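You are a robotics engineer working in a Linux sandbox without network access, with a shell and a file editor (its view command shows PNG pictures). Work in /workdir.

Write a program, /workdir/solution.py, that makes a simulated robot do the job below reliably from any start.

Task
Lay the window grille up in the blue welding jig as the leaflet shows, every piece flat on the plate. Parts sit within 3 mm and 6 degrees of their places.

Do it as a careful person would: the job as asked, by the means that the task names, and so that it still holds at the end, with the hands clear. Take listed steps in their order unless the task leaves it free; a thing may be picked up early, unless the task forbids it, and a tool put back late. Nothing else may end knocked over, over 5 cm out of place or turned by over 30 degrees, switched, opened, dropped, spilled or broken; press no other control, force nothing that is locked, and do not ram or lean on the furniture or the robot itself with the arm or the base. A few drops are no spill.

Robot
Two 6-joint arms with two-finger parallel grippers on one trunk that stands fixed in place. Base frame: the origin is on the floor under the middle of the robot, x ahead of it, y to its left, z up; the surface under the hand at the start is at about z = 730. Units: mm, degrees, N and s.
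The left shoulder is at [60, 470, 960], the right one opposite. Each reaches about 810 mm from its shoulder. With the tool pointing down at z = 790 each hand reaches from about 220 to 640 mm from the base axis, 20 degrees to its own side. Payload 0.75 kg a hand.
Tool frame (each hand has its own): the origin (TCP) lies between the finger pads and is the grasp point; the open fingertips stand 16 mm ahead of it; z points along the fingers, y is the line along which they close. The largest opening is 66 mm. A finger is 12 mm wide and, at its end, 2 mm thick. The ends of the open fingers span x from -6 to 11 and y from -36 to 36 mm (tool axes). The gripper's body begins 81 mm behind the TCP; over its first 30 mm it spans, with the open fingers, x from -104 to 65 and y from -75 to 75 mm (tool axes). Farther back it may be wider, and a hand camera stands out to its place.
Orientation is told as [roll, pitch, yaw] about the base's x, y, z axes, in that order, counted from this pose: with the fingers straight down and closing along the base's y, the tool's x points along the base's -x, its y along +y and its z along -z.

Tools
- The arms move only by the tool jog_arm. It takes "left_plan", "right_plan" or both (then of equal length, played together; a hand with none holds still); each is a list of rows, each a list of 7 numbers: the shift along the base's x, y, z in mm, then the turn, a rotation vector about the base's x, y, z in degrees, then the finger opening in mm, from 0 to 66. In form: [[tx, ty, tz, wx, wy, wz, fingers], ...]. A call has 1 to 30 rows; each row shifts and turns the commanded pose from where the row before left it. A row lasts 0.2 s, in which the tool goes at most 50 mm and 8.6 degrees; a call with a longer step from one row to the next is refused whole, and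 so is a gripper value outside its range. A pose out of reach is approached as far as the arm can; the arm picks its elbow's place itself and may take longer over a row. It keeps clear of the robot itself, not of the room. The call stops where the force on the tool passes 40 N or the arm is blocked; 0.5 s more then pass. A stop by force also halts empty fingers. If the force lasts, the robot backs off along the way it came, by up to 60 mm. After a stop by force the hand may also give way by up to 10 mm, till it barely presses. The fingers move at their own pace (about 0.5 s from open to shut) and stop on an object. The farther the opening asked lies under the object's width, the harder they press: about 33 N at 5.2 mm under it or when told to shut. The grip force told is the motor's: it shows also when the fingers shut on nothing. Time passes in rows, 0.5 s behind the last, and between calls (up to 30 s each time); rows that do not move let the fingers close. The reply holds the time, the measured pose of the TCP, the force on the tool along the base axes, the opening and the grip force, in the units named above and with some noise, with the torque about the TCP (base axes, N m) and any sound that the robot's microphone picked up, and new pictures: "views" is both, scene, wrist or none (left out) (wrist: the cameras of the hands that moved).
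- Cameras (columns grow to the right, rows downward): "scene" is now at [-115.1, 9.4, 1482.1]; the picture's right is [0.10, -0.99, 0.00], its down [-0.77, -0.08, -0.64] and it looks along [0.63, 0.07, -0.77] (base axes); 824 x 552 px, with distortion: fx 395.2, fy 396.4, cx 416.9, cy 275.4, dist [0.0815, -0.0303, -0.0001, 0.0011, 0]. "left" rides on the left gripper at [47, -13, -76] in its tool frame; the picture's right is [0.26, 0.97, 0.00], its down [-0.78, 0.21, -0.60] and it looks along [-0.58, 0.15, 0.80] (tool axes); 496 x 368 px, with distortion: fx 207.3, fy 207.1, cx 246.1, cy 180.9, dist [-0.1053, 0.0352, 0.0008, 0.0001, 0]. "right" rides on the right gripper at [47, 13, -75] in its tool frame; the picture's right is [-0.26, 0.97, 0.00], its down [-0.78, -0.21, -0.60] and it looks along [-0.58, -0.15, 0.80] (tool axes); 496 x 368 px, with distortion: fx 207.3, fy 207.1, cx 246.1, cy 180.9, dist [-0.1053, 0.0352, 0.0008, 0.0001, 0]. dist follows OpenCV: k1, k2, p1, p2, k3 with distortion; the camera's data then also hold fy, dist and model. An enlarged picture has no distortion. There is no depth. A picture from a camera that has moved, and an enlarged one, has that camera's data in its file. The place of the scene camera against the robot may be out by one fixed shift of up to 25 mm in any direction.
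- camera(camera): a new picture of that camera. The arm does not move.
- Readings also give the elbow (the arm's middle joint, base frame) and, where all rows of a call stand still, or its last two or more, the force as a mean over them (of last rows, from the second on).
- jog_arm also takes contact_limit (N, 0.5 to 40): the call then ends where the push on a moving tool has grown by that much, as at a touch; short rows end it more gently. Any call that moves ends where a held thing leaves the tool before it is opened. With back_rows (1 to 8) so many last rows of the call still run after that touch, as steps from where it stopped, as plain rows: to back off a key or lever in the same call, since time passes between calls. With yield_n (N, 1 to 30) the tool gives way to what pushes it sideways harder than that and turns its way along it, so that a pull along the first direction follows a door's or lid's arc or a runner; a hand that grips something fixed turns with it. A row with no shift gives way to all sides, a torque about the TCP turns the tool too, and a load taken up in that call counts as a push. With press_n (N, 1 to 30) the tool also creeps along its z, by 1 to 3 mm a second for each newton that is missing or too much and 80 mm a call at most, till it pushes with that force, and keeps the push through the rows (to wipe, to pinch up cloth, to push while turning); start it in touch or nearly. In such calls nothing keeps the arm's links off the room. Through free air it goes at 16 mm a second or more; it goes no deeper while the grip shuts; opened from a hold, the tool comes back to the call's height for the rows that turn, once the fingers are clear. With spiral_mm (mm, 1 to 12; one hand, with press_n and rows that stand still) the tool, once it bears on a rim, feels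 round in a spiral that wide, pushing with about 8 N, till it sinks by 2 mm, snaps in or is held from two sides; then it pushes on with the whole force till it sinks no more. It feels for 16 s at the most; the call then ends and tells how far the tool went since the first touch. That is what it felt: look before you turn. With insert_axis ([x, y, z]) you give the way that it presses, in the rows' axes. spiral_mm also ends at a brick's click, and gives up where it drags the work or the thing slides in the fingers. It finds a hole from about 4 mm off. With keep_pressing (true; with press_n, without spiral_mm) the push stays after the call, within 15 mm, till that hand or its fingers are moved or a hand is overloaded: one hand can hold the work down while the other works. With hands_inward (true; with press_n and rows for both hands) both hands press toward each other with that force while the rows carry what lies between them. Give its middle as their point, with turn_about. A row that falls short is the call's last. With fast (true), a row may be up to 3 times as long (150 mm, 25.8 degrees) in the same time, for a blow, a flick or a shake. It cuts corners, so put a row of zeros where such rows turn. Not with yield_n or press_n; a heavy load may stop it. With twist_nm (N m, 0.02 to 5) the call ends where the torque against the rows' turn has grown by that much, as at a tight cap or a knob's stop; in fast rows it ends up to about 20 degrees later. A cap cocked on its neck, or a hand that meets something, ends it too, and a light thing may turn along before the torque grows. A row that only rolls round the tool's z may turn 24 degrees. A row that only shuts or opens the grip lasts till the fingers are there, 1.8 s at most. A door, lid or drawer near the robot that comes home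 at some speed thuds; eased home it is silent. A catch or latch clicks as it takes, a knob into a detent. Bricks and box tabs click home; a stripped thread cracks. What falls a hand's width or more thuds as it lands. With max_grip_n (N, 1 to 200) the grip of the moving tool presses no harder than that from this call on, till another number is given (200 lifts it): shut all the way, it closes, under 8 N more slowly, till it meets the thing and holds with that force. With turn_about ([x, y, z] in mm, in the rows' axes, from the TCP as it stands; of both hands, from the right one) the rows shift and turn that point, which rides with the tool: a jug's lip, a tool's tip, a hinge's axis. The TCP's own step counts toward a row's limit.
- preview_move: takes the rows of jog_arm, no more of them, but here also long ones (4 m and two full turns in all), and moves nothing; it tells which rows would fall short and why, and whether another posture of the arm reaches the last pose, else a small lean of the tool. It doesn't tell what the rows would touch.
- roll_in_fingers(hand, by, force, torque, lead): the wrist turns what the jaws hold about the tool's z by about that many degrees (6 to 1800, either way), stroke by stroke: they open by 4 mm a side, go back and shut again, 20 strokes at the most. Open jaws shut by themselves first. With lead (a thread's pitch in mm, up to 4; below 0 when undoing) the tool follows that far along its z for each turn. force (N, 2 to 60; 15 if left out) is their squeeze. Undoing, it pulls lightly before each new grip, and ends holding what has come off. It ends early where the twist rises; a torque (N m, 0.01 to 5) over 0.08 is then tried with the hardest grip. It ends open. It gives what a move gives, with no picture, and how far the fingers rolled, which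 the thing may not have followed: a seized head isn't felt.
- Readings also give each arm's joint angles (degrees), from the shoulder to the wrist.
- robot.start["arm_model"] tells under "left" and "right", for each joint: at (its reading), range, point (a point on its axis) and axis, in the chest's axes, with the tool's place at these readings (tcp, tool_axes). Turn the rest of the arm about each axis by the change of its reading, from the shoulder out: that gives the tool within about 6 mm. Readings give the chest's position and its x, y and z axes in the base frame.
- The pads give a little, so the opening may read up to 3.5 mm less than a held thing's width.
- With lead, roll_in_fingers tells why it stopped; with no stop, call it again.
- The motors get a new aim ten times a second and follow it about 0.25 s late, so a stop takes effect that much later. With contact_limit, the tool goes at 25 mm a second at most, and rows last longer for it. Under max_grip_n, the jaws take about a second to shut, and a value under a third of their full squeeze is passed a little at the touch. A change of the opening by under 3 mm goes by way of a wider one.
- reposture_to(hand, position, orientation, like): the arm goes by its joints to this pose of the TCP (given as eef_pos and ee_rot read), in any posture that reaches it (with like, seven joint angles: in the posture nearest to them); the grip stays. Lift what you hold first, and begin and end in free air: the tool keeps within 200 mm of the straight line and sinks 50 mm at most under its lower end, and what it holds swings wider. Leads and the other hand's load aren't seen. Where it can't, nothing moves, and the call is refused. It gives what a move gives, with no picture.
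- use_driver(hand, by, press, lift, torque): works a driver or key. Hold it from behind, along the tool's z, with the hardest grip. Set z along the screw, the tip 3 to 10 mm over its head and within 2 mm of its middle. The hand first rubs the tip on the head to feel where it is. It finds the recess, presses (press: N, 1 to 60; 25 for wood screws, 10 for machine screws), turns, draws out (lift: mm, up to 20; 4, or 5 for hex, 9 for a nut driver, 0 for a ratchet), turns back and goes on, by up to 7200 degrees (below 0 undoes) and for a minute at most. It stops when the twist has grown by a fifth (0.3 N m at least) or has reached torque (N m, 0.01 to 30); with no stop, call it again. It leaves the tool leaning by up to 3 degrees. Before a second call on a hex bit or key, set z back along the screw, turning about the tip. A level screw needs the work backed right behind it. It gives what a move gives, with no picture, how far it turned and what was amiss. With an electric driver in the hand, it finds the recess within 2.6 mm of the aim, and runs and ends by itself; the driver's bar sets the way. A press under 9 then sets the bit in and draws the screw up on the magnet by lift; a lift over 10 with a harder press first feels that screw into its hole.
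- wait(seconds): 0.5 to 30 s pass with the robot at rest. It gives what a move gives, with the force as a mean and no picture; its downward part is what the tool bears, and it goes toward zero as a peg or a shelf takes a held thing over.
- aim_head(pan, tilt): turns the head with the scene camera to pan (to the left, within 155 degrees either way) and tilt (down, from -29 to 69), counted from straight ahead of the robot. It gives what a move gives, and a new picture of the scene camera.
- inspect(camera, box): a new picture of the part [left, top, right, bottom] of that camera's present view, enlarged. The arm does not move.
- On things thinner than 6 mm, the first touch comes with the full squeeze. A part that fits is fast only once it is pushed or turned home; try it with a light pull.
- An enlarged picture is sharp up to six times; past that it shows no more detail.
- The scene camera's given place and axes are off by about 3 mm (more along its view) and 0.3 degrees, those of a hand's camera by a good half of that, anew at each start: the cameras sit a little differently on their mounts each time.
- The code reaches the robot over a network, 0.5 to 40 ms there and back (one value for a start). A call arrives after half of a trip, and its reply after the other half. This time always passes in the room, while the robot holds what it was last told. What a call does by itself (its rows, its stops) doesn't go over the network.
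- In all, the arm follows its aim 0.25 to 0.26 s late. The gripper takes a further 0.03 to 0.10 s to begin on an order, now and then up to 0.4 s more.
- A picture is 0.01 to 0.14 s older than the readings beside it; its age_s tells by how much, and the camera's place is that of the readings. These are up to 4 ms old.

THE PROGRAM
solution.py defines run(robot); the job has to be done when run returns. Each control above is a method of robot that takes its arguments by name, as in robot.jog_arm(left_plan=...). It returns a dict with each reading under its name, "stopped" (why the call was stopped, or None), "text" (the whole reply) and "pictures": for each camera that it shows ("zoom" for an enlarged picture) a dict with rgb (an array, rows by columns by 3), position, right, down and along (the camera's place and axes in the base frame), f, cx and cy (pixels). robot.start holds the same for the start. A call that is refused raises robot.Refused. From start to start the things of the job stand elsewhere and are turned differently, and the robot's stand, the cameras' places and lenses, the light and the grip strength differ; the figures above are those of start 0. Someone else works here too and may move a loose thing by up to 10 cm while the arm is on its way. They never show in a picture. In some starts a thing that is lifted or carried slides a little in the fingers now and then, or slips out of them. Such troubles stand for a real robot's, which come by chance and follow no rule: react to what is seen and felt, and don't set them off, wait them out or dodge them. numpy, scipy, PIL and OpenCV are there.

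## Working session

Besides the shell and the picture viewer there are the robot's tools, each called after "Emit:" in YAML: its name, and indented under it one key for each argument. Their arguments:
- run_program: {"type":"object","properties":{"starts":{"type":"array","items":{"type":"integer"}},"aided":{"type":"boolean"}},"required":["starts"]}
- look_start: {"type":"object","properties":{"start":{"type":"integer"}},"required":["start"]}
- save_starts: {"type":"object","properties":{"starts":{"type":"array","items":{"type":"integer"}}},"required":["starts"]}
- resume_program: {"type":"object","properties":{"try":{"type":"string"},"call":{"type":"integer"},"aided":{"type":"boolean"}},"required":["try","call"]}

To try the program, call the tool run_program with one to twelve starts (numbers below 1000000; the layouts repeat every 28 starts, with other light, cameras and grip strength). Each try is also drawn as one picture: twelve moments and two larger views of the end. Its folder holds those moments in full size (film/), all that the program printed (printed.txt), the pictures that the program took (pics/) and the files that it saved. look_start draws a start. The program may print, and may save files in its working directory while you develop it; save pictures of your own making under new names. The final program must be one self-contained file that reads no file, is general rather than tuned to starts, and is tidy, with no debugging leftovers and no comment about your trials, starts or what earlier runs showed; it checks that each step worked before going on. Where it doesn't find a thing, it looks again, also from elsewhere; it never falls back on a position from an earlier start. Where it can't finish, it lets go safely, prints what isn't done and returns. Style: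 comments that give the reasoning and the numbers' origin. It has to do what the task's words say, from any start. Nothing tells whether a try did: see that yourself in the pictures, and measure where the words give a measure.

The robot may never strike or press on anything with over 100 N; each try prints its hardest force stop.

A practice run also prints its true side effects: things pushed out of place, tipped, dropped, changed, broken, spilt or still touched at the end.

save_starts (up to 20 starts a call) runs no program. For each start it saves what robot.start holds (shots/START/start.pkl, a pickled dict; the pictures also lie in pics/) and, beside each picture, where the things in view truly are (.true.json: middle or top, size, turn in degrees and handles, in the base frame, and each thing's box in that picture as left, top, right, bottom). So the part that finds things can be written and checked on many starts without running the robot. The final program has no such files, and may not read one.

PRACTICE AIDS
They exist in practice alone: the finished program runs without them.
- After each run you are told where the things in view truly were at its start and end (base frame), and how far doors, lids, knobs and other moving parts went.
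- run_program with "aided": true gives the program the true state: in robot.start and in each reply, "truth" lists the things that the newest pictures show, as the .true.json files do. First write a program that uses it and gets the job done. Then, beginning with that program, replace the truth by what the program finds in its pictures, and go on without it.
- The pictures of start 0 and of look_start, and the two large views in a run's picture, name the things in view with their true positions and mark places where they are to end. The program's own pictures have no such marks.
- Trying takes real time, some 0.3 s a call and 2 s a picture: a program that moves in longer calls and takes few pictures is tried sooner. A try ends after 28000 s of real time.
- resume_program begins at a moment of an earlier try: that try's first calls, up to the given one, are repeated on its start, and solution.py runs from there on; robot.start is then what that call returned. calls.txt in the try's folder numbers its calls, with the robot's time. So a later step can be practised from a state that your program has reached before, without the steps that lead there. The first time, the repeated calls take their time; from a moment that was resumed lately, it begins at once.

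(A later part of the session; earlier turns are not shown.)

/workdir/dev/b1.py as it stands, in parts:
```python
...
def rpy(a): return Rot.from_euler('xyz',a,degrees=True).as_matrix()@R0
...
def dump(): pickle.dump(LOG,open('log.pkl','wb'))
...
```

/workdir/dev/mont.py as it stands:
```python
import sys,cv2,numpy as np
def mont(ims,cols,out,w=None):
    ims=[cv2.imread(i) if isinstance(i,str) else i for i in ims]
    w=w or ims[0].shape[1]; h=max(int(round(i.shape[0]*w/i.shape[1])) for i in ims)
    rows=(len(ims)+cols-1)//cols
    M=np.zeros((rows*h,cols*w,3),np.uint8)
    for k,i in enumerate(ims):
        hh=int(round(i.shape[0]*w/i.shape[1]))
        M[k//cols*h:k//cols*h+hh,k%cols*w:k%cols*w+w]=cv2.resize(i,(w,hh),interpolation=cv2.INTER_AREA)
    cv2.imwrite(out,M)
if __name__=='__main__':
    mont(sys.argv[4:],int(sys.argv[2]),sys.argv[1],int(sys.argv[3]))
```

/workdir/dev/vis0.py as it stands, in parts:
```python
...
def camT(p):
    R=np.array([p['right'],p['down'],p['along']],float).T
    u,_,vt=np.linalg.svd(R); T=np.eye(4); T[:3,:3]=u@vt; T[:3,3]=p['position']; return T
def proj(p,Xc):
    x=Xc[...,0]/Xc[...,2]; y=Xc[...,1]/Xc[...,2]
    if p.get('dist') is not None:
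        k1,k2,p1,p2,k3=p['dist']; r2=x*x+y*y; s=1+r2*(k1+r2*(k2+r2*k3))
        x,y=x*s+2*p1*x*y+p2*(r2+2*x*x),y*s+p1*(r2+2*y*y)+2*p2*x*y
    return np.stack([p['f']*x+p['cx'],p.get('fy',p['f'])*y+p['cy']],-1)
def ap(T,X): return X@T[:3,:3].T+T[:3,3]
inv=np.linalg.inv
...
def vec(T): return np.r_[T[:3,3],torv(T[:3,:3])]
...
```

View /tmp/m2.png

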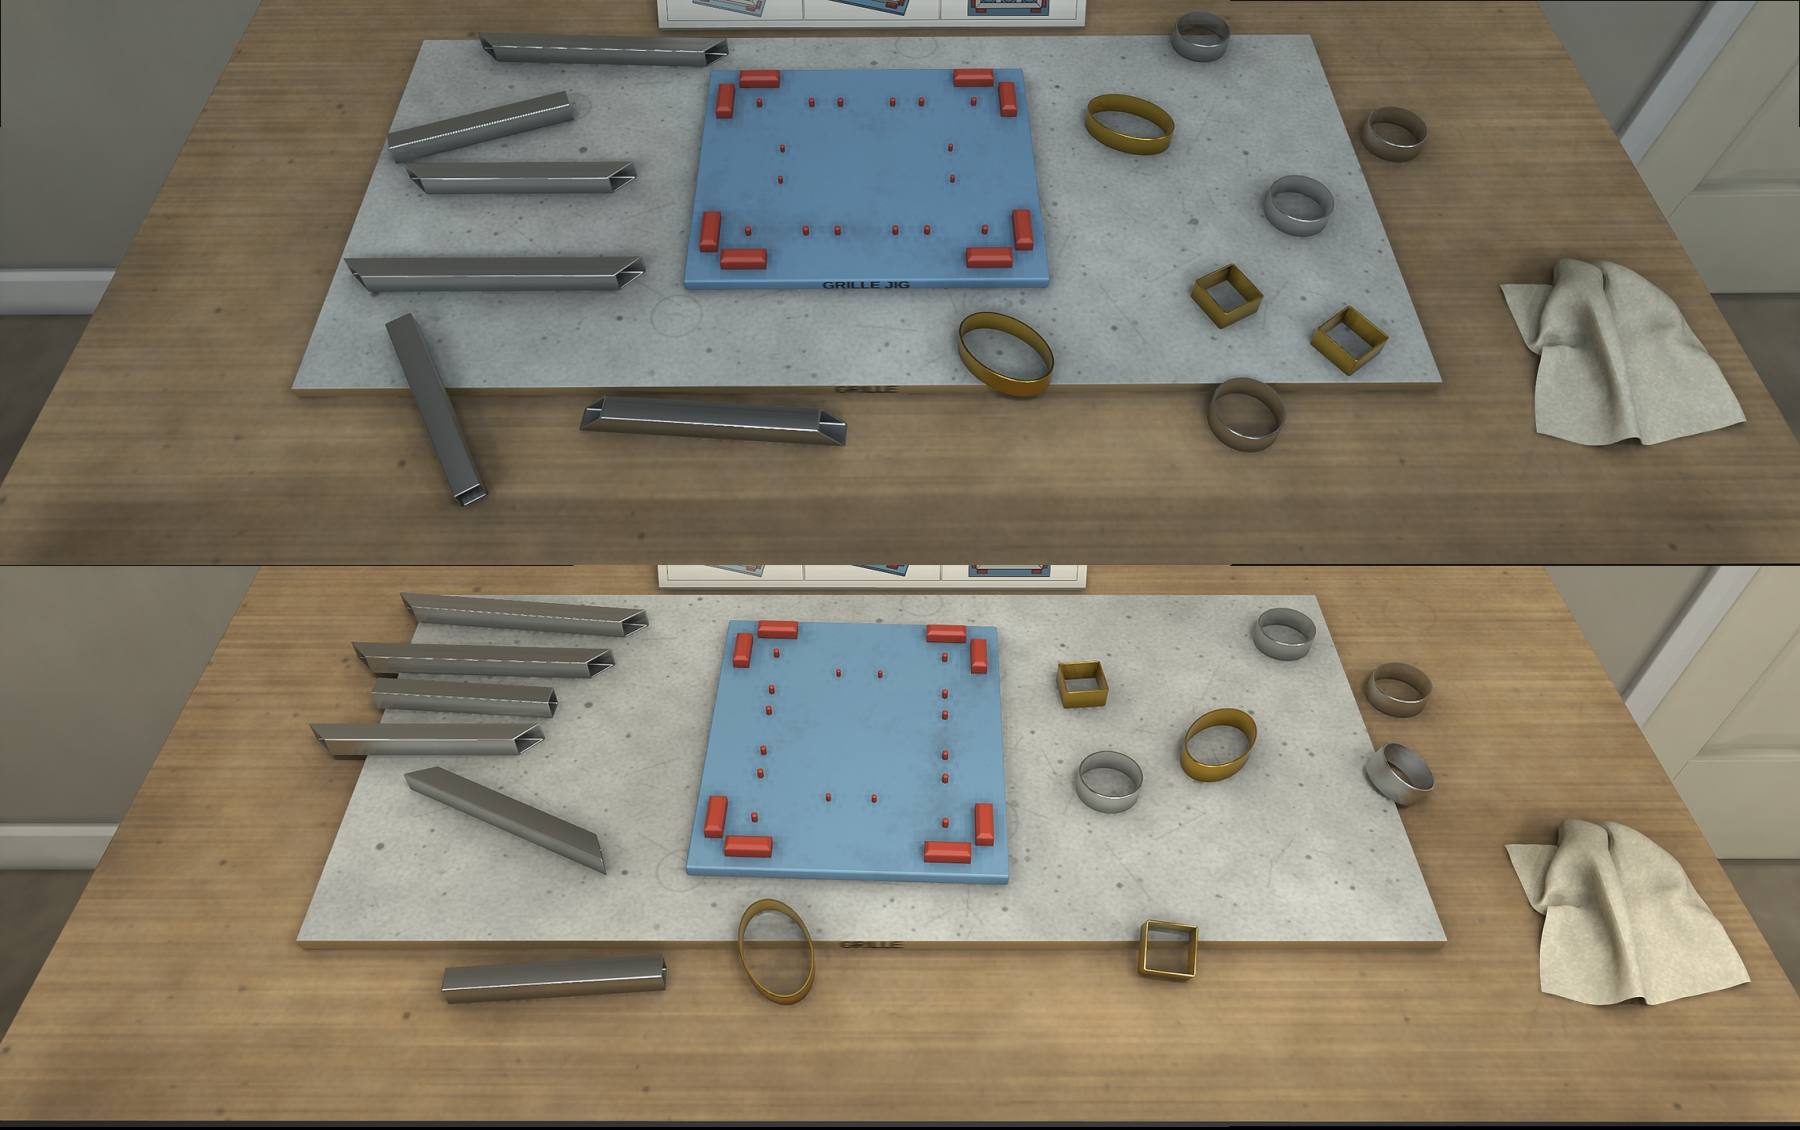

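```bash
cd /workdir/dev; cat > fing.py <<'E'
from vis0 import *
np.set_printoptions(suppress=True,precision=2,linewidth=200)
L=pickle.load(open('../runs/010_start8/log.pkl','rb'))
V=[];last=None
for n,k,c,r in L:
    if 'left_eef_pos' in r: last=r
    if n=='inspect' and k['camera']=='left':
        p=r['pictures']['zoom']; T=np.eye(4); T[:3,:3]=rpy(last['left_ee_rot']); T[:3,3]=last['left_eef_pos']
        V.append((p,inv(T)@camT(p),last['left_gripper_width']))
for p,C,w in V: print(w,p['f'],p['cx'],p['cy'],C[:3,3],C[:3,:3].T.ravel())
for i in(0,2,4,6):
    im=V[i][0]['rgb'][:,:,::-1]; im=(255*(im/255.)**.5).astype(np.uint8)
    cv2.imwrite(f'/tmp/f{i}.png',cv2.resize(im,None,fx=2,fy=2,interpolation=cv2.INTER_CUBIC))
pickle.dump(V,open('fing.pkl','wb'))
# tips from zoom views: corner = darkest extreme
for i in(1,3,5):
    p,C,w=V[i]; g=cv2.GaussianBlur(p['rgb'].mean(-1),(0,0),.6)
    m=(g<85).astype(np.uint8); cs,_=cv2.findContours(m,cv2.RETR_EXTERNAL,cv2.CHAIN_APPROX_NONE)
    for c in sorted(cs,key=len)[-2:]: print(w,cv2.approxPolyDP(c,1.2,True)[:,0].tolist())
E
python3 fing.py; python3 mont.py /tmp/m.png 2 992 /tmp/f0.png /tmp/f2.png /tmp/f4.png /tmp/f6.png
```

```text
65.8 191.2 246.1 181.4 [ 46.91 -14.79 -76.55] [ 0.26  0.97 -0.   -0.78  0.2  -0.6  -0.58  0.15  0.8 ]
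65.8 488.4 238.0 277.2 [ 46.91 -14.79 -76.55] [ 0.26  0.97 -0.   -0.78  0.2  -0.6  -0.58  0.15  0.8 ]
44.2 191.2 246.1 181.4 [ 46.64 -14.67 -76.38] [ 0.26  0.97 -0.   -0.78  0.2  -0.6  -0.58  0.15  0.8 ]
44.2 488.4 238.0 277.2 [ 46.64 -14.67 -76.38] [ 0.26  0.97 -0.   -0.78  0.2  -0.6  -0.58  0.15  0.8 ]
22.0 191.2 246.1 181.4 [ 46.75 -14.39 -76.41] [ 0.26  0.97 -0.   -0.78  0.2  -0.6  -0.58  0.15  0.8 ]
22.0 488.4 238.0 277.2 [ 46.75 -14.39 -76.41] [ 0.26  0.97 -0.   -0.78  0.2  -0.6  -0.58  0.15  0.8 ]
0.0 191.2 246.1 181.4 [ 46.74 -14.43 -76.33] [ 0.26  0.97 -0.   -0.78  0.2  -0.6  -0.58  0.15  0.8 ]
0.0 488.4 238.0 277.2 [ 46.74 -14.43 -76.33] [ 0.26  0.97 -0.   -0.78  0.2  -0.6  -0.58  0.15  0.8 ]
65.8 [[0, 121], [0, 302], [33, 240], [38, 234], [118, 368], [137, 368], [96, 294], [61, 238], [59, 231], [47, 217], [72, 169], [75, 121], [67, 118]]
65.8 [[152, 26], [190, 75], [212, 77], [240, 83], [250, 83], [266, 87], [272, 91], [274, 89], [288, 89], [292, 92], [287, 93], [293, 96], [324, 101], [331, 104], [359, 104], [364, 108], [370, 107], [388, 111], [396, 111], [401, 109], [403, 112], [406, 112], [408, 109], [427, 112], [434, 117], [446, 119], [449, 116], [455, 116], [462, 118], [465, 122], [486, 121], [495, 123], [495, 55], [493, 54], [468, 54], [466, 55], [468, 55], [470, 57], [457, 59], [454, 62], [442, 65], [437, 64], [429, 70], [424, 69], [421, 70], [421, 72], [418, 71], [417, 74], [416, 72], [413, 72], [398, 78], [396, 77], [395, 79], [392, 78], [389, 80], [384, 80], [382, 82], [360, 81], [354, 84], [339, 81], [304, 80], [298, 83], [284, 81], [259, 83], [189, 72]]
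44.2 [[133, 135], [123, 133], [17, 145], [2, 145], [0, 141], [0, 368], [46, 368], [70, 311], [77, 300], [117, 368], [135, 368], [96, 298], [84, 282], [127, 183]]
44.2 [[157, 35], [183, 70], [190, 76], [224, 82], [247, 84], [261, 88], [285, 90], [298, 94], [319, 95], [331, 98], [332, 100], [330, 102], [335, 104], [348, 104], [350, 106], [355, 106], [355, 104], [348, 102], [356, 101], [364, 104], [362, 106], [364, 110], [380, 111], [382, 113], [400, 113], [409, 116], [417, 115], [420, 117], [429, 117], [433, 119], [448, 117], [455, 121], [478, 121], [495, 124], [495, 57], [483, 56], [481, 58], [473, 58], [479, 60], [479, 62], [472, 61], [471, 64], [465, 63], [460, 67], [449, 68], [447, 71], [440, 72], [434, 76], [431, 75], [423, 79], [413, 79], [411, 82], [408, 80], [406, 82], [404, 81], [405, 80], [401, 80], [399, 83], [397, 82], [390, 86], [383, 85], [381, 87], [378, 86], [377, 88], [341, 86], [332, 90], [308, 88], [307, 90], [305, 89], [303, 91], [188, 74]]
22.0 [[0, 134], [0, 168], [6, 177], [5, 180], [0, 181], [0, 351], [10, 352], [7, 368], [137, 368], [136, 364], [127, 354], [127, 351], [181, 194], [190, 149], [182, 147], [26, 176], [9, 144]]
22.0 [[158, 29], [187, 68], [191, 70], [209, 74], [222, 74], [255, 81], [272, 82], [294, 87], [304, 87], [335, 94], [347, 94], [373, 100], [375, 104], [388, 101], [388, 103], [383, 104], [389, 108], [392, 107], [401, 108], [408, 111], [421, 111], [424, 113], [432, 113], [445, 117], [469, 118], [471, 116], [478, 116], [495, 119], [495, 52], [489, 51], [482, 53], [489, 55], [489, 57], [479, 59], [472, 58], [471, 59], [475, 60], [474, 63], [470, 64], [466, 62], [462, 65], [456, 65], [453, 69], [447, 69], [446, 72], [444, 70], [445, 71], [436, 76], [422, 75], [417, 78], [414, 77], [413, 82], [408, 78], [404, 81], [398, 80], [389, 86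], [384, 84], [370, 84], [369, 86], [363, 86], [363, 88], [358, 89], [332, 86], [332, 89], [330, 90], [327, 87], [325, 89], [325, 86], [322, 89], [191, 69]]
```

View /tmp/m.png

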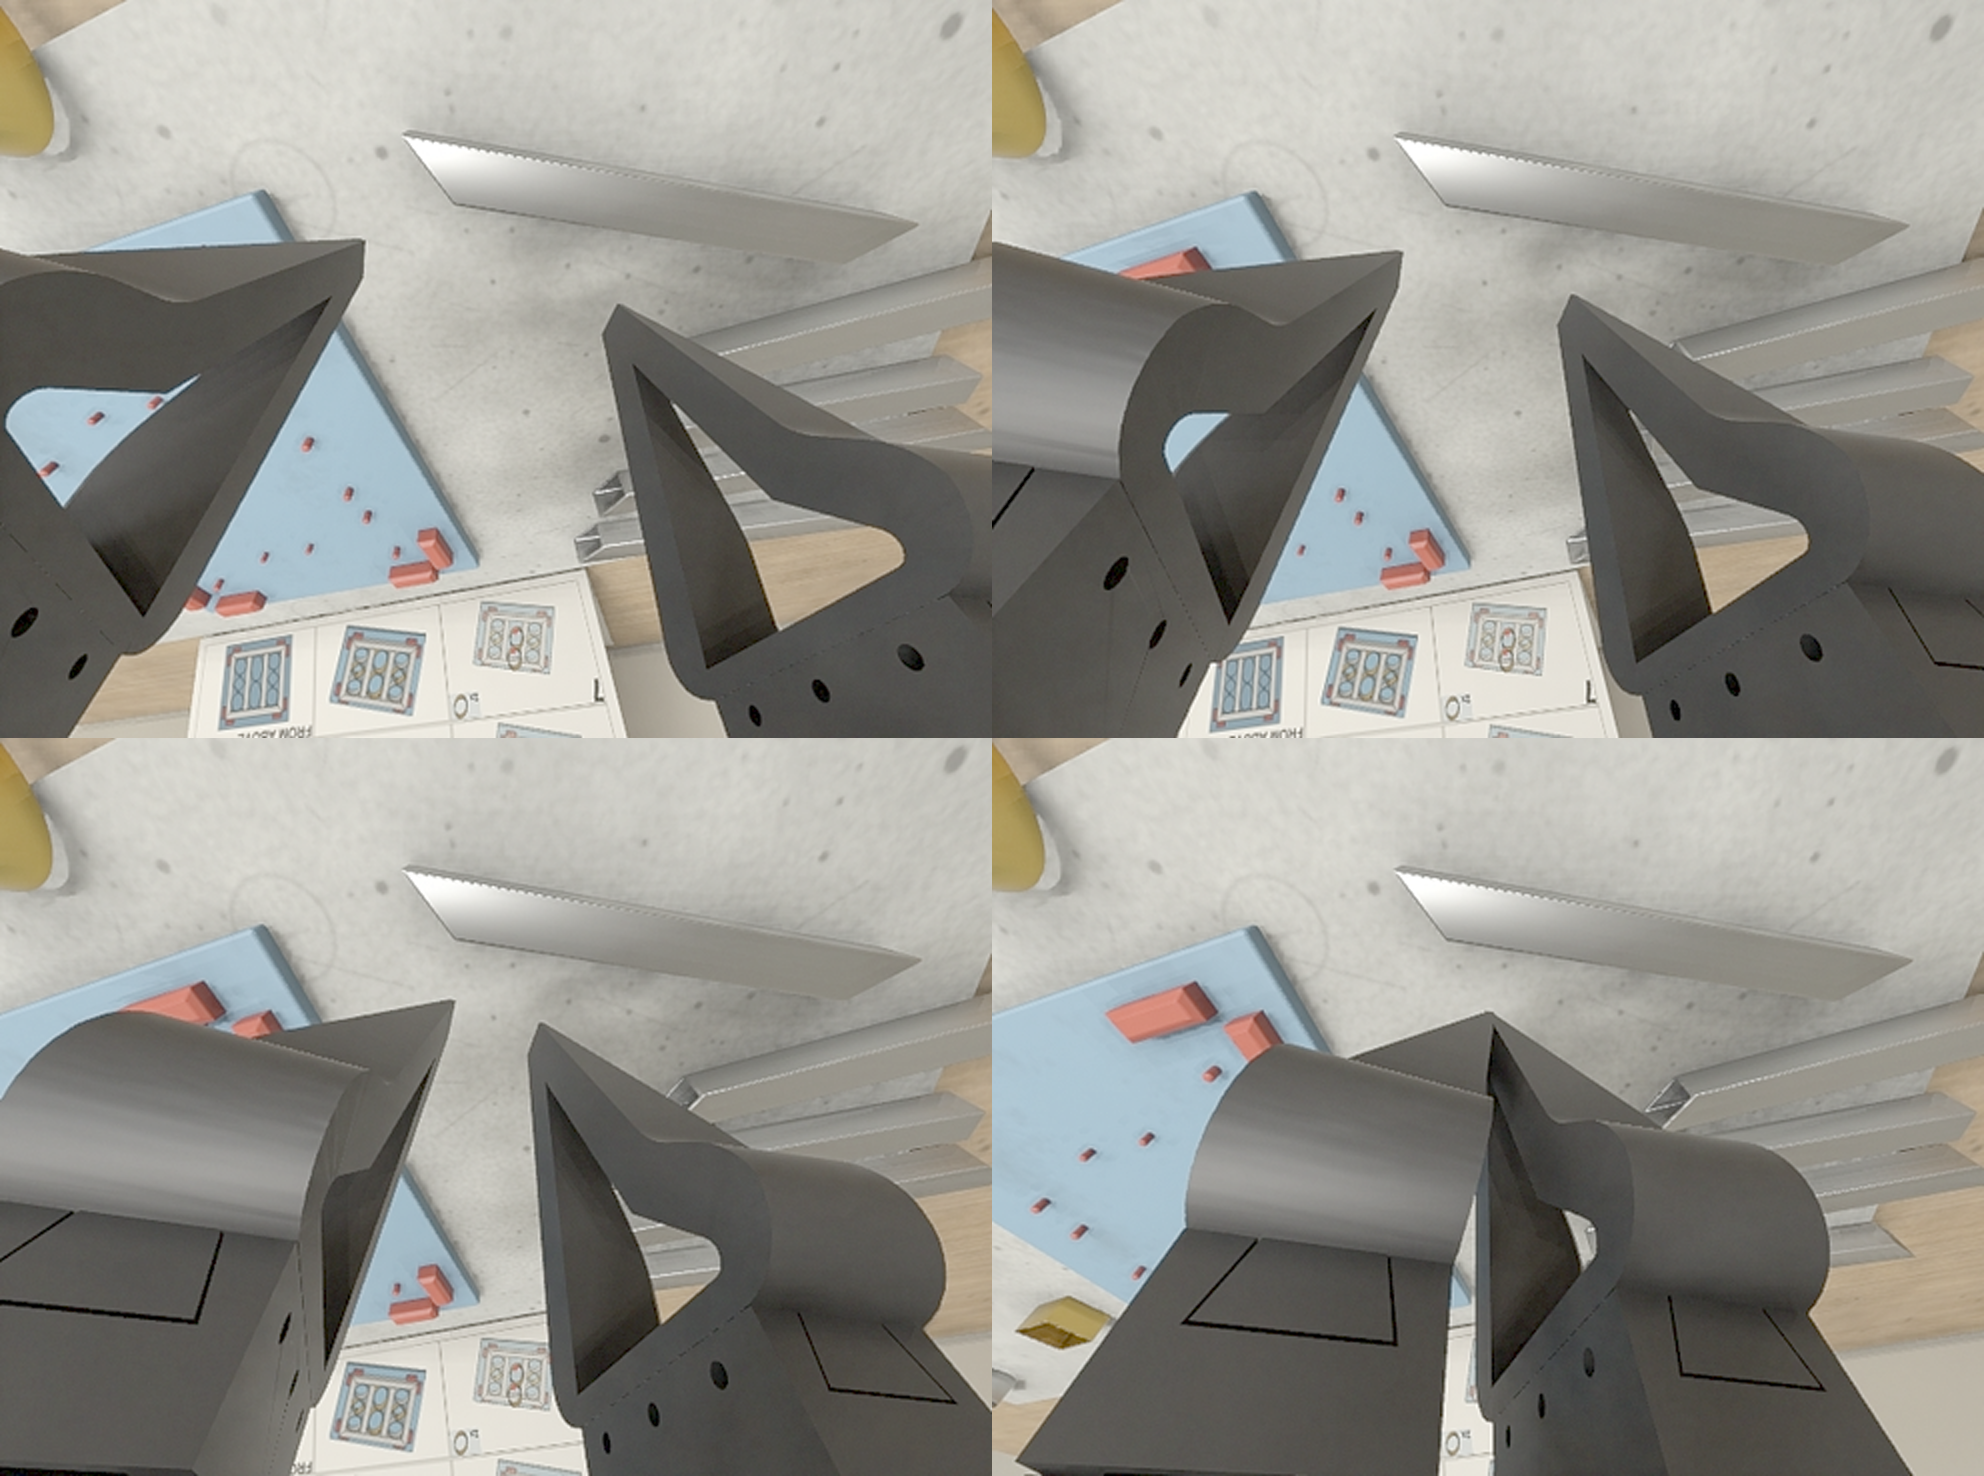

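```bash
cd /workdir/dev; cat > fing2.py <<'E'
from vis0 import *
np.set_printoptions(suppress=True,precision=1,linewidth=200)
V=pickle.load(open('fing.pkl','rb'))
obs={'tipA':[(0,-1,364,241),(0,1,619,304),(2,-1,411,252),(2,1,580,295),(4,-1,454,262),(4,1,541,284)],
'tipB':[(0,-1,362,278),(0,1,604,335),(2,-1,407,289),(2,1,567,323),(4,1,529,314)],
'apex':[(0,-1,331,297),(0,1,634,364),(2,-1,379,311),(2,1,592,353),(4,1,546,345)],
'hbot':[(0,-1,143,617),(0,1,707,667),(2,-1,238,626),(2,1,644,662),(4,1,577,657),(6,1,501,648)],
'notch':[(0,-1,180,301),(0,1,789,432),(2,-1,288,324),(2,1,720,420),(4,1,655,403)],
'rear':[(0,1,700,698),(2,1,640,694),(4,1,577,688),(6,1,500,681)],
'basein':[(0,1,955,596),(2,1,861,580),(4,1,752,567),(6,1,624,551),(2,-1,128,483),(4,-1,300,503),(6,-1,460,525)],
'baseout':[(6,-1,194,491),(6,1,815,575),(4,1,930,590)],
'bulge':[(0,1,972,535),(2,1,877,517),(4,1,771,500),(6,1,641,487)],
'ctop':[(6,-1,278,307),(4,-1,125,273),(6,1,790,415)],
'body':[(6,-1,24,724),(6,1,918,735)]}
for k,o in obs.items():
    def res(x):
        r=[]
        for i,s,u,v in o:
            p,C,w=V[i]; C=C.copy(); C[:3,3]=[46.75,CY,-76.4]
            r.append(proj(p,ap(inv(C),np.array([x[0],s*(w/2+x[1]),x[2]])))-(np.array([u,v])-.5)/2)
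        return np.ravel(r)
    out=[]
    for CY in(-13,-14.5,-16):
        s=least_squares(res,[0,0,0]); out.append((s.x,round(np.std(s.fun),1)))
    print(k,*out)
E
python3 fing2.py
```

```text
tipA (array([ 5.7,  2.3, 22.4]), np.float64(1.1)) (array([ 2.2,  4.4, 30.8]), np.float64(2.0)) (array([-1.5,  6.6, 39.7]), np.float64(2.9))
tipB (array([-4.7,  2.1, 22.1]), np.float64(1.3)) (array([-10.2,   4.9,  32.7]), np.float64(2.2)) (array([-16.1,   8. ,  44. ]), np.float64(2.9))
apex (array([-3.1,  5.5,  5.6]), np.float64(1.5)) (array([-8.5,  8.8, 14.5]), np.float64(2.5)) (array([-14.3,  12.3,  24.1]), np.float64(3.3))
hbot (array([-20.7,   8.7, -55.7]), np.float64(2.6)) (array([-27.3,  11.7, -53.7]), np.float64(4.8)) (array([-35.3,  15.2, -51.4]), np.float64(6.9))
notch (array([ 15.7,  10.2, -34.5]), np.float64(2.4)) (array([ 12.2,  14.1, -29.8]), np.float64(4.1)) (array([  8.5,  18.3, -24.9]), np.float64(5.6))
rear (array([-21.2,   6.4, -59.4]), np.float64(0.9)) (array([-21.2,   4.9, -59.4]), np.float64(0.9)) (array([-21.2,   3.4, -59.4]), np.float64(0.9))
basein (array([ 18.3,   8.8, -59.7]), np.float64(4.5)) (array([ 16.1,  10.6, -58.4]), np.float64(7.5)) (array([ 13.9,  12.4, -57.1]), np.float64(10.3))
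baseout (array([ 17.8,  27.9, -59.3]), np.float64(3.5)) (array([ 15.1,  30.7, -57.7]), np.float64(4.6)) (array([ 12.4,  33.6, -56.1]), np.float64(5.6))
bulge (array([ 25.6,   4.8, -58. ]), np.float64(1.8)) (array([ 25.6,   3.3, -58. ]), np.float64(1.8)) (array([ 25.6,   1.8, -58. ]), np.float64(1.8))
ctop (array([ 25.8,  28.2, -45.5]), np.float64(3.0)) (array([ 23.5,  31.9, -42. ]), np.float64(5.1)) (array([ 21. ,  35.9, -38.3]), np.float64(6.9))
body (array([ 13.3,  30.8, -70.8]), np.float64(7.4)) (array([  9.4,  34.4, -70.2]), np.float64(7.4)) (array([  5.5,  37.9, -69.5]), np.float64(7.4))
```

```bash
cd /workdir/dev; sed -i 's/for CY in(-13,-14.5,-16)/for CY in(-10.5,-11.2,-12)/; s/out.append((s.x,round(np.std(s.fun),1)))/out.append(f"{s.x} {np.std(s.fun):.1f} |")/' fing2.py; python3 fing2.py; python3 - <<'E'
import pickle,numpy as np
from vis0 import *
np.set_printoptions(suppress=True,precision=2,linewidth=200)
for s in range(0,28,3):
    r=pickle.load(open(f'../shots/{s}/start.pkl','rb')); o=[]
    for h in('left','right'):
        T=np.eye(4); T[:3,:3]=rpy(r[h+'_ee_rot']); T[:3,3]=r[h+'_eef_pos']
        C=inv(T)@camT(r['pictures'][h]); o+=[C[:3,3],vec(C)[3:]]
    print(s,*o,r['pictures']['left']['f'],r['pictures']['right']['f'])
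E
```

```text
tipA [10.8 -1.   9.8] 0.9 | [ 9.5 -0.1 13.1] 0.4 | [ 7.8  0.9 17.1] 0.5 |
tipB [ 3.2 -1.9  7. ] 1.0 | [ 1.2 -0.9 10.8] 0.7 | [-1.3  0.4 15.6] 0.8 |
apex [ 4.6  0.9 -7.1] 1.1 | [ 2.6  2.1 -3.9] 0.8 | [0.2 3.5 0.2] 0.9 |
hbot [-13.2   5.5 -57.8] 1.5 | [-14.8   6.2 -57.4] 0.6 | [-17.1   7.2 -56.7] 1.1 |
notch [ 20.6   4.5 -41.1] 2.2 | [ 19.3   6.  -39.4] 1.4 | [ 17.8   7.8 -37.3] 1.4 |
rear [-21.2   8.9 -59.4] 0.9 | [-21.2   8.2 -59.4] 0.9 | [-21.2   7.4 -59.4] 0.9 |
basein [ 21.5   6.  -61.5] 2.2 | [ 20.7   6.8 -61. ] 1.3 | [ 19.6   7.6 -60.4] 2.3 |
baseout [ 22.3  23.2 -61.9] 1.3 | [ 21.   24.5 -61.2] 2.0 | [ 19.6  26.  -60.4] 2.7 |
bulge [ 25.6   7.3 -58. ] 1.8 | [ 25.6   6.6 -58. ] 1.8 | [ 25.6   5.8 -58. ] 1.8 |
ctop [ 29.2  22.5 -50.6] 1.6 | [ 28.4  24.  -49.2] 0.4 | [ 27.3  25.8 -47.6] 1.4 |
body [ 19.7  24.9 -71.9] 7.4 | [ 17.9  26.6 -71.6] 7.4 | [ 15.8  28.5 -71.2] 7.4 |
0 [ 46.67 -14.02 -76.18] [-31.11 -24.02  72.42] [ 47.52  12.43 -75.33] [-25.69 -33.5  100.75] 207.3 207.3
3 [ 46.4  -14.17 -76.36] [-31.22 -24.03  72.45] [ 47.55  12.36 -75.33] [-25.75 -33.53 100.76] 207.3 207.3
6 [ 45.62 -12.33 -76.1 ] [-31.26 -24.01  72.4 ] [ 46.92  12.19 -75.25] [-25.7  -33.35 100.84] 207.3 207.3
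9 [ 48.18 -13.64 -75.74] [-31.13 -24.01  72.4 ] [ 47.52  12.8  -75.47] [-25.66 -33.29 100.78] 207.3 207.3
12 [ 45.7  -12.07 -76.24] [-31.28 -23.99  72.45] [ 47.07  12.23 -75.47] [-25.82 -33.35 100.69] 207.3 207.3
15 [ 48.81 -11.56 -76.12] [-31.22 -24.08  72.44] [ 46.91  12.76 -75.18] [-25.71 -33.42 100.75] 207.3 207.3
18 [ 47.31 -14.08 -76.26] [-31.12 -23.87  72.51] [ 47.61  12.23 -75.19] [-25.66 -33.37 100.82] 207.3 207.3
21 [ 46.54 -14.28 -76.29] [-31.18 -23.97  72.49] [ 47.41  12.6  -75.16] [-25.59 -33.34 100.85] 207.3 207.3
24 [ 45.79 -13.8  -76.52] [-31.12 -24.01  72.41] [ 47.46  12.13 -75.34] [-25.64 -33.38 100.71] 207.3 207.3
27 [ 45.85 -13.76 -76.31] [-31.17 -23.89  72.4 ] [ 47.14  12.41 -75.35] [-25.71 -33.3  100.74] 207.3 207.3
```

```bash
cd /workdir
mkdir -p src; cat > src/10_geometry.py <<'E'
import itertools

import cv2
import numpy as np
from scipy import ndimage
from scipy.optimize import least_squares
from scipy.spatial import ConvexHull
from scipy.spatial.transform import Rotation

inv = np.linalg.inv
norm = np.linalg.norm


# ----------------------------------------------------------------------------------------------
# Poses: 4 x 4 matrices in mm; angles in degrees.
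# ----------------------------------------------------------------------------------------------

def shift(x=0.0, y=0.0, z=0.0):
    pose = np.eye(4)
    pose[:3, 3] = x, y, z
    return pose


def turn(x=0.0, y=0.0, z=0.0):
    """The pose that turns by this rotation vector."""
    pose = np.eye(4)
    pose[:3, :3] = cv2.Rodrigues(np.radians(np.array([x, y, z], float)))[0]
    return pose


def motion(v):
    """A shift and a rotation vector, six numbers, as a pose."""
    return shift(*v[:3]) @ turn(*v[3:])


def numbers(pose):
    """The reverse of motion()."""
    return np.r_[pose[:3, 3], Rotation.from_matrix(pose[:3, :3]).as_rotvec(degrees=True)]


def nudged(pose, v):
    """The pose shifted along, and turned in its place about, the outer frame's axes."""
    return shift(*(pose[:3, 3] + v[:3])) @ turn(*v[3:]) @ shift(*-pose[:3, 3]) @ pose


def gap(start, end):
    """The six numbers with which nudged() takes start to end."""
    return np.r_[end[:3, 3] - start[:3, 3], numbers(end @ inv(start))[3:]]


def carry(pose, points):
    """Points taken through a pose, or through a stack of poses."""
    points = np.asarray(points, float)
    if pose.ndim == 2:
        return points @ pose[:3, :3].T + pose[:3, 3]
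    return points @ pose[..., :3, :3].swapaxes(-1, -2) + pose[..., None, :3, 3]


def heading(pose):
    return np.degrees(np.arctan2(pose[1, 0], pose[0, 0]))


def tilt(pose):
    return np.degrees(np.arccos(np.clip(abs(pose[2, 2]), 0, 1)))


def unit(v):
    return v / np.maximum(norm(v, axis=-1, keepdims=True), 1e-9)


def corners(x, y, z):
    return np.array(list(itertools.product(x, y, z)), float)
E
cat > src/30_kinematics.py <<'E'


# ----------------------------------------------------------------------------------------------
# Kinematics. The arm is a waist, a shoulder, an elbow and a roll-pitch-roll wrist whose axes meet
# in one point, so it can be solved in closed form. The lengths follow from robot.start["arm_model"]
# and the angles are counted my own way: all zero has the upper arm upright, the forearm in line
# with it and the hand in line with the forearm.
# ----------------------------------------------------------------------------------------------

SHOULDERS = {"left": np.array([60.0, 470.0, 960.0]), "right": np.array([60.0, -470.0, 960.0])}
UPPER_ARM, FOREARM, HAND = 305.9, 300.0, 199.8
DOWN = turn(y=180)                       # the tool's axes when its orientation reads [0, 0, 0]
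FLANGE = turn(y=90)[:3, :3]              # the tool's axes in those of the last joint
# Some degrees inside the joints' stops; an elbow bent by under 22 degrees has no say in the reach.
JOINT_LOW = np.array([-150, -60, 22, -100, 12, -168])
JOINT_HIGH = np.array([150, 80, 135, 100, 120, 168])


def about(axis, degrees):
    """Rotation matrices about a coordinate axis, for any array of angles."""
    c, s = np.cos(np.radians(degrees)), np.sin(np.radians(degrees))
    i, j = (axis + 1) % 3, (axis + 2) % 3
    m = np.zeros(np.shape(degrees) + (3, 3))
    m[..., axis, axis] = 1
    m[..., i, i], m[..., i, j], m[..., j, i], m[..., j, j] = c, -s, s, c
    return m


def forward(side, q):
    """The tool's pose at joint angles q (six numbers, or rows of six)."""
    q = np.asarray(q, float)
    upper = about(2, q[..., 0]) @ about(1, q[..., 1])
    fore = upper @ about(1, q[..., 2] - 90)
    hand = fore @ about(0, q[..., 3]) @ about(1, q[..., 4]) @ about(0, q[..., 5])
    pose = np.zeros(q.shape[:-1] + (4, 4))
    pose[..., :3, :3] = hand @ FLANGE
    pose[..., :3, 3] = (SHOULDERS[side] + upper[..., 2] * UPPER_ARM + fore[..., 0] * FOREARM
                        + hand[..., 0] * HAND)
    pose[..., 3, 3] = 1
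    return pose


def joints(side, pose):
    """The joint angles, elbow up, for a pose or a stack of poses; beyond reach the elbow is 0."""
    w = pose[..., :3, 3] - pose[..., :3, 2] * HAND - SHOULDERS[side]
    cosine = ((w * w).sum(-1) - UPPER_ARM ** 2 - FOREARM ** 2) / (2 * UPPER_ARM * FOREARM)
    elbow = np.arccos(np.clip(cosine, -1, 1))
    waist = np.degrees(np.arctan2(w[..., 1], w[..., 0]))
    shoulder = np.degrees(np.arctan2(np.hypot(w[..., 0], w[..., 1]), w[..., 2])
                          - np.arctan2(FOREARM * np.sin(elbow), UPPER_ARM + FOREARM * np.cos(elbow)))
    elbow = np.degrees(elbow)
    fore = about(2, waist) @ about(1, shoulder + elbow - 90)
    m = fore.swapaxes(-1, -2) @ pose[..., :3, :3] @ FLANGE.T
    wrist = [np.arctan2(m[..., 1, 0], -m[..., 2, 0]), np.arccos(np.clip(m[..., 0, 0], -1, 1)),
             np.arctan2(m[..., 0, 1], m[..., 0, 2])]
    return np.stack([waist, shoulder, elbow, *np.degrees(wrist)], -1)


def leeway(q):
    """How far the joint nearest to its limit is from it; below 0 the pose is out of reach."""
    return np.minimum(q - JOINT_LOW, JOINT_HIGH - q).min(-1)


def jacobian(side, q):
    """mm and degrees of the tool for each degree of each joint."""
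    here = forward(side, q)
    return np.array([gap(here, there) for there in forward(side, q + np.eye(6) * 0.01)]).T / 0.01
E
cat > dev/x1.py <<'E'
import pickle
LOG=[]
BAND=np.array([.35,.9,.45,.3,.25,.3])
class Arm:
    def __init__(s,robot,side):
        s.robot=robot; s.side=side; s.read(robot.start); s.opening=66.
        s.cmd=shift(*s.pose[:3,3])@DOWN
        s.lag=joints(side,s.cmd)-s.q; s.lo=-BAND.copy(); s.hi=BAND.copy()
    def read(s,r):
        s.pose=np.eye(4); s.pose[:3,:3]=Rotation.from_euler('xyz',r[s.side+'_ee_rot'],degrees=True).as_matrix()@DOWN[:3,:3]
        s.pose[:3,3]=r[s.side+'_eef_pos']; s.q=joints(s.side,s.pose); s.r=r
    def send(s,poses,hold=0,views='none'):
        rows=[]
        for T in poses:
            g=gap(s.cmd,T); n=int(max(1,np.ceil(max(norm(g[:3])/45,norm(g[3:])/8)))); rows+=[[*(g/n),s.opening]]*n; s.cmd=T
        rows+=[[0]*6+[s.opening]]*hold
        q0=s.q
        for i in range(0,len(rows),30):
            r=s.robot.jog_arm(**{s.side+'_plan':rows[i:i+30]},views=views)
            if r['stopped']: print('STOP',r['stopped'])
        s.read(r); s.lag=joints(s.side,s.cmd)-s.q
        moved=s.q-q0; up=moved>.07; dn=moved<-.07
        w=s.hi-s.lo
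        s.hi=np.where(up,s.lag,np.where(dn,s.lag+2*BAND,np.maximum(s.hi,s.lag)))
        s.lo=np.where(dn,s.lag,np.where(up,s.lag-2*BAND,np.minimum(s.lo,s.lag)))
        LOG.append((s.side,joints(s.side,s.cmd),s.q,s.pose,r['time']))
    def travel(s,T):
        q1=joints(s.side,T); q0=joints(s.side,s.cmd); n=int(np.ceil(abs(q1-q0).max()/4))+1
        s.send(list(forward(s.side,np.linspace(q0,q1,n+1)[1:])),hold=1)
    def servo(s,G,tol=.3,rtol=.4,n=8,hold=1):
        out=[]
        for i in range(n+1):
            e=gap(s.pose,G); out.append((round(norm(e[:3]),1),round(norm(e[3:]),1)))
            if (norm(e[:3])<tol and norm(e[3:])<rtol) or i==n: break
            J=jacobian(s.side,s.q); dq=np.linalg.solve(J,e)
            dq[3:]*=abs(dq[3:])>rtol*.5
            dq[:3]=np.linalg.solve(J[:3,:3],e[:3]-J[:3,3:]@dq[3:])
            dq[:3]*=abs(dq[:3])*norm(J[:3,:3],axis=0)>tol*.4
            lag=np.where(dq>0,s.hi,np.where(dq<0,s.lo,s.lag+.3*((s.hi+s.lo)/2-s.lag)))
            lag=s.lag+(lag-s.lag)*.85
            s.send([forward(s.side,s.q+dq+lag)],hold=hold)
            LOG[-1]+=(dq,)
        return out
def run(robot):
    rs=np.random.RandomState(1)
    A={h:Arm(robot,h) for h in SHOULDERS}
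    for h,sg in(('left',1),('right',-1)): A[h].travel(shift(300,sg*520,1050)@DOWN)
    things=robot.aim_head(pan=0,tilt=50)['truth']
    things=things['things'] if isinstance(things,dict) else things
    print(things[3])
    for h,sg in(('left',1),('right',-1)):
        a=A[h]
        for k in range(3):
            G=shift(rs.uniform(350,480),sg*rs.uniform(40,120),840)@turn(z=-sg*rs.uniform(20,90))@DOWN
            a.travel(G); print(h,'arr',*a.servo(G,hold=k))
            for j in range(4):
                G=nudged(G,np.r_[rs.normal(0,1,3),0,0,0]) if j<3 else nudged(G,np.array([0,0,-10,0,0,0]))
                print('  ',*a.servo(G,hold=k))
        seen=set()
        for t in things:
            c=t.get('middle',t.get('top')); nm=t['name']
            if nm in seen or not any(w in nm for w in('tube','hoop','brass','jig')): continue
            if 'jig' in nm: c=[c[0]-100,c[1]+sg*105,c[2]]
            elif abs(c[2]-752)>1: continue
            if 'tube' in nm:
                L=max(t['size'])/2-15; an=np.radians(t['turn']); d=np.array([np.cos(an),np.sin(an),0])*L
                c=min((np.array(c)+d,np.array(c)-d),key=lambda p:norm(p-SHOULDERS[h]))
            d=np.array(c)-SHOULDERS[h]; yaw=np.degrees(np.arctan2(d[1],d[0]))
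            Gs=[shift(c[0],c[1],800)@turn(z=yaw+dy)@turn(y=ln)@DOWN@shift(-12,0,0) for dy,ln in((-70,15),(0,0),(80,-10))]
            if min(leeway(joints(h,G)) for G in Gs)<0: continue
            seen.add(nm)
            for G in Gs:
                up=shift(z=40)@G
                a.travel(up); a.servo(G,tol=2,rtol=2,n=3)
                r=robot.inspect(camera=h,box=[100,20,396,240]); LOG.append(('pic',nm,t,r['pictures']['zoom'],a.pose,h))
                a.travel(up)
            print(nm)
        a.travel(shift(300,sg*520,1050)@DOWN)
    pickle.dump(LOG,open('log.pkl','wb'))
E
cat src/10* src/30* dev/x1.py > solution.py; python3 -c "
import json;print(json.load(open('shots/5/pics/000_scene.true.json'))['things'][2:5])
from solution import *
q=np.array([10,30,60,20,70,30.]);print(joints('left',forward('left',q)),forward('left',[0,30,60,0,90,0]))"
```

```text
[{'name': 'long mitred tube', 'centre': [463.0, 307.0, 752.0], 'size': [238.0, 20.0, 20.0], 'yaw': -90.0, 'tilt': 0, 'foot_top_z': [742.0, 762.0], 'box': [167, 281, 287, 308]}, {'name': 'short mitred tube', 'centre': [568.0, 307.0, 752.0], 'size': [197.0, 20.0, 20.0], 'yaw': -90.0, 'tilt': 0, 'foot_top_z': [742.0, 762.0], 'box': [186, 246, 279, 268]}, {'name': 'short mitred tube', 'centre': [335.0, 123.0, 740.0], 'size': [197.0, 20.0, 20.0], 'yaw': 86.0, 'tilt': 90, 'foot_top_z': [730.0, 750.0], 'box': [269, 327, 367, 347]}]
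[10. 30. 60. 20. 70. 30.] [[-1.00000000e+00  0.00000000e+00  1.15027596e-16  5.12950000e+02]
 [ 0.00000000e+00  1.00000000e+00  0.00000000e+00  4.70000000e+02]
 [-1.29901764e-16  0.00000000e+00 -1.00000000e+00  1.02511717e+03]
 [ 0.00000000e+00  0.00000000e+00  0.00000000e+00  1.00000000e+00]]
```

```bash
cd /workdir; sed -i "s/c=t.get('middle',t.get('top'))/c=t.get('centre')/; s/t\['turn'\]/t['yaw']/; s/    print(things\[3\])//" dev/x1.py; cat src/10* src/30* dev/x1.py > solution.py
```

```text
(no output)
```

Emit:
run_program:
  starts: [8]
  aided: true

```text
start 8: the program ran to its end; ended at 417 s after 338 calls; force stops 0; side effects: none; picture: runs/011_start8/film.png
truly, at the start (base frame, mm): welding jig middle [563.0, 24.0, 754.0], turned -2.0 degrees; long mitred tube middle [658.0, 364.0, 752.0], turned -92.0 degrees; long mitred tube middle [720.0, 340.0, 752.0], turned -96.0 degrees; short mitred tube middle [560.0, 390.0, 752.0], turned -90.0 degrees; short mitred tube middle [476.0, 300.0, 752.0], turned 63.0 degrees; square-cut tube middle [610.0, 367.0, 752.0], turned 86.0 degrees; square-cut tube middle [331.0, 240.0, 740.0], turned 94.0 degrees; round hoop middle [524.0, -429.0, 749.0], turned 129.0 degrees; round hoop middle [633.0, -463.0, 740.0], turned -37.0 degrees; round hoop middle [694.0, -371.0, 752.0], turned -167.0 degrees; round hoop middle [512.0, -185.0, 752.0], turned -24.0 degrees; brass square middle [627.0, -176.0, 752.0], turned 5.0 degrees; brass square middle [351.0, -208.0, 748.0], turned 83.0 degrees; brass oval middle [349.0, 80.0, 749.0], turned -70.0 degrees; brass oval middle [554.0, -283.0, 752.0], turned 49.0 degrees; white job board middle [563.0, 10.0, 736.0], turned -90.0 degrees
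truly, at the end (base frame, mm): welding jig middle [563.0, 24.0, 754.0], turned -2.0 degrees; long mitred tube middle [658.0, 364.0, 752.0], turned -92.0 degrees; long mitred tube middle [720.0, 340.0, 752.0], turned -96.0 degrees; short mitred tube middle [560.0, 390.0, 752.0], turned -90.0 degrees; short mitred tube middle [476.0, 300.0, 752.0], turned 63.0 degrees; square-cut tube middle [610.0, 367.0, 752.0], turned 86.0 degrees; square-cut tube middle [331.0, 240.0, 740.0], turned 94.0 degrees; round hoop middle [524.0, -429.0, 749.0], turned 129.0 degrees; round hoop middle [633.0, -463.0, 740.0], turned -37.0 degrees; round hoop middle [694.0, -371.0, 752.0], turned -167.0 degrees; round hoop middle [459.0, -169.0, 752.0], turned -21.0 degrees; brass square middle [627.0, -176.0, 752.0], turned 5.0 degrees; brass square middle [351.0, -208.0, 748.0], turned 83.0 degrees; brass oval middle [349.0, 80.0, 749.0], turned -70.0 degrees; brass oval middle [554.0, -283.0, 752.0], turned 49.0 degrees; cloth middle [402.0, -561.0, 741.0], its own corners [[429.0, -601.0, 731.0], [463.0, -502.0, 731.0], [326.0, -480.0, 731.0], [337.0, -621.0, 733.0]], 54% lying open
.0), np.float64(0.6)) (np.float64(3.2), np.float64(0.8)) (np.float64(3.1), np.float64(0.9)) (np.float64(2.6), np.float64(0.6)) (np.float64(1.5), np.float64(0.6)) (np.float64(2.1), np.float64(0.6)) (np.float64(3.6), np.float64(0.3))
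   (np.float64(4.4), np.float64(0.3)) (np.float64(2.6), np.float64(0.4)) (np.float64(0.5), np.float64(0.2)) (np.float64(1.5), np.float64(0.3)) (np.float64(3.5), np.float64(0.4)) (np.float64(1.5), np.float64(0.7)) (np.float64(3.4), np.float64(0.7)) (np.float64(1.6), np.float64(0.3)) (np.float64(2.0), np.float64(0.5))
   (np.float64(10.3), np.float64(0.5)) (np.float64(1.5), np.float64(0.6)) (np.float64(3.2), np.float64(0.8)) (np.float64(1.7), np.float64(0.4)) (np.float64(1.9), np.float64(0.2)) (np.float64(0.7), np.float64(0.2)) (np.float64(2.4), np.float64(0.4)) (np.float64(0.9), np.float64(0.3)) (np.float64(4.0), np.float64(0.6))
right arr (np.float64(6.5), np.float64(1.7)) (np.float64(1.8), np.float64(0.1)) (np.float64(1.4), np.float64(0.2)) (np.float64(1.4), np.float64(0.6)) (np.float64(1.6), np.float64(0.1)) (np.float64(2.3), np.float64(0.5)) (np.float64(1.7), np.float64(0.3)) (np.float64(1.8), np.float64(0.4)) (np.float64(1.6), np.float64(0.4))
   (np.float64(1.2), np.float64(0.4)) (np.float64(1.4), np.float64(0.5)) (np.float64(2.6), np.float64(0.5)) (np.float64(2.3), np.float64(0.5)) (np.float64(2.5), np.float64(0.7)) (np.float64(2.8), np.float64(0.1)) (np.float64(2.1), np.float64(0.1)) (np.float64(2.1), np.float64(0.4)) (np.float64(3.8), np.float64(0.4))
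   (np.float64(4.9), np.float64(0.4)) (np.float64(4.5), np.float64(0.6)) (np.float64(2.6), np.float64(0.6)) (np.float64(2.1), np.float64(0.2)) (np.float64(2.2), np.float64(0.5)) (np.float64(2.1), np.float64(0.6)) (np.float64(3.4), np.float64(0.4)) (np.float64(3.7), np.float64(0.8)) (np.float64(2.6), np.float64(0.5))
   (np.float64(4.0), np.float64(0.5)) (np.float64(3.5), np.float64(0.5)) (np.float64(2.9), np.float64(0.3)) (np.float64(2.1), np.float64(0.5)) (np.float64(1.4), np.float64(0.3)) (np.float64(2.6), np.float64(0.6)) (np.float64(3.0), np.float64(0.3)) (np.float64(1.8), np.float64(0.5)) (np.float64(2.3), np.float64(0.6))
   (np.float64(8.5), np.float64(0.6)) (np.float64(3.9), np.float64(0.7)) (np.float64(2.8), np.float64(0.3)) (np.float64(2.4), np.float64(0.5)) (np.float64(2.1), np.float64(0.7)) (np.float64(3.7), np.float64(0.5)) (np.float64(2.2), np.float64(0.4)) (np.float64(0.9), np.float64(0.4)) (np.float64(1.5), np.float64(0.4))
welding jig
round hoop
brass oval
```

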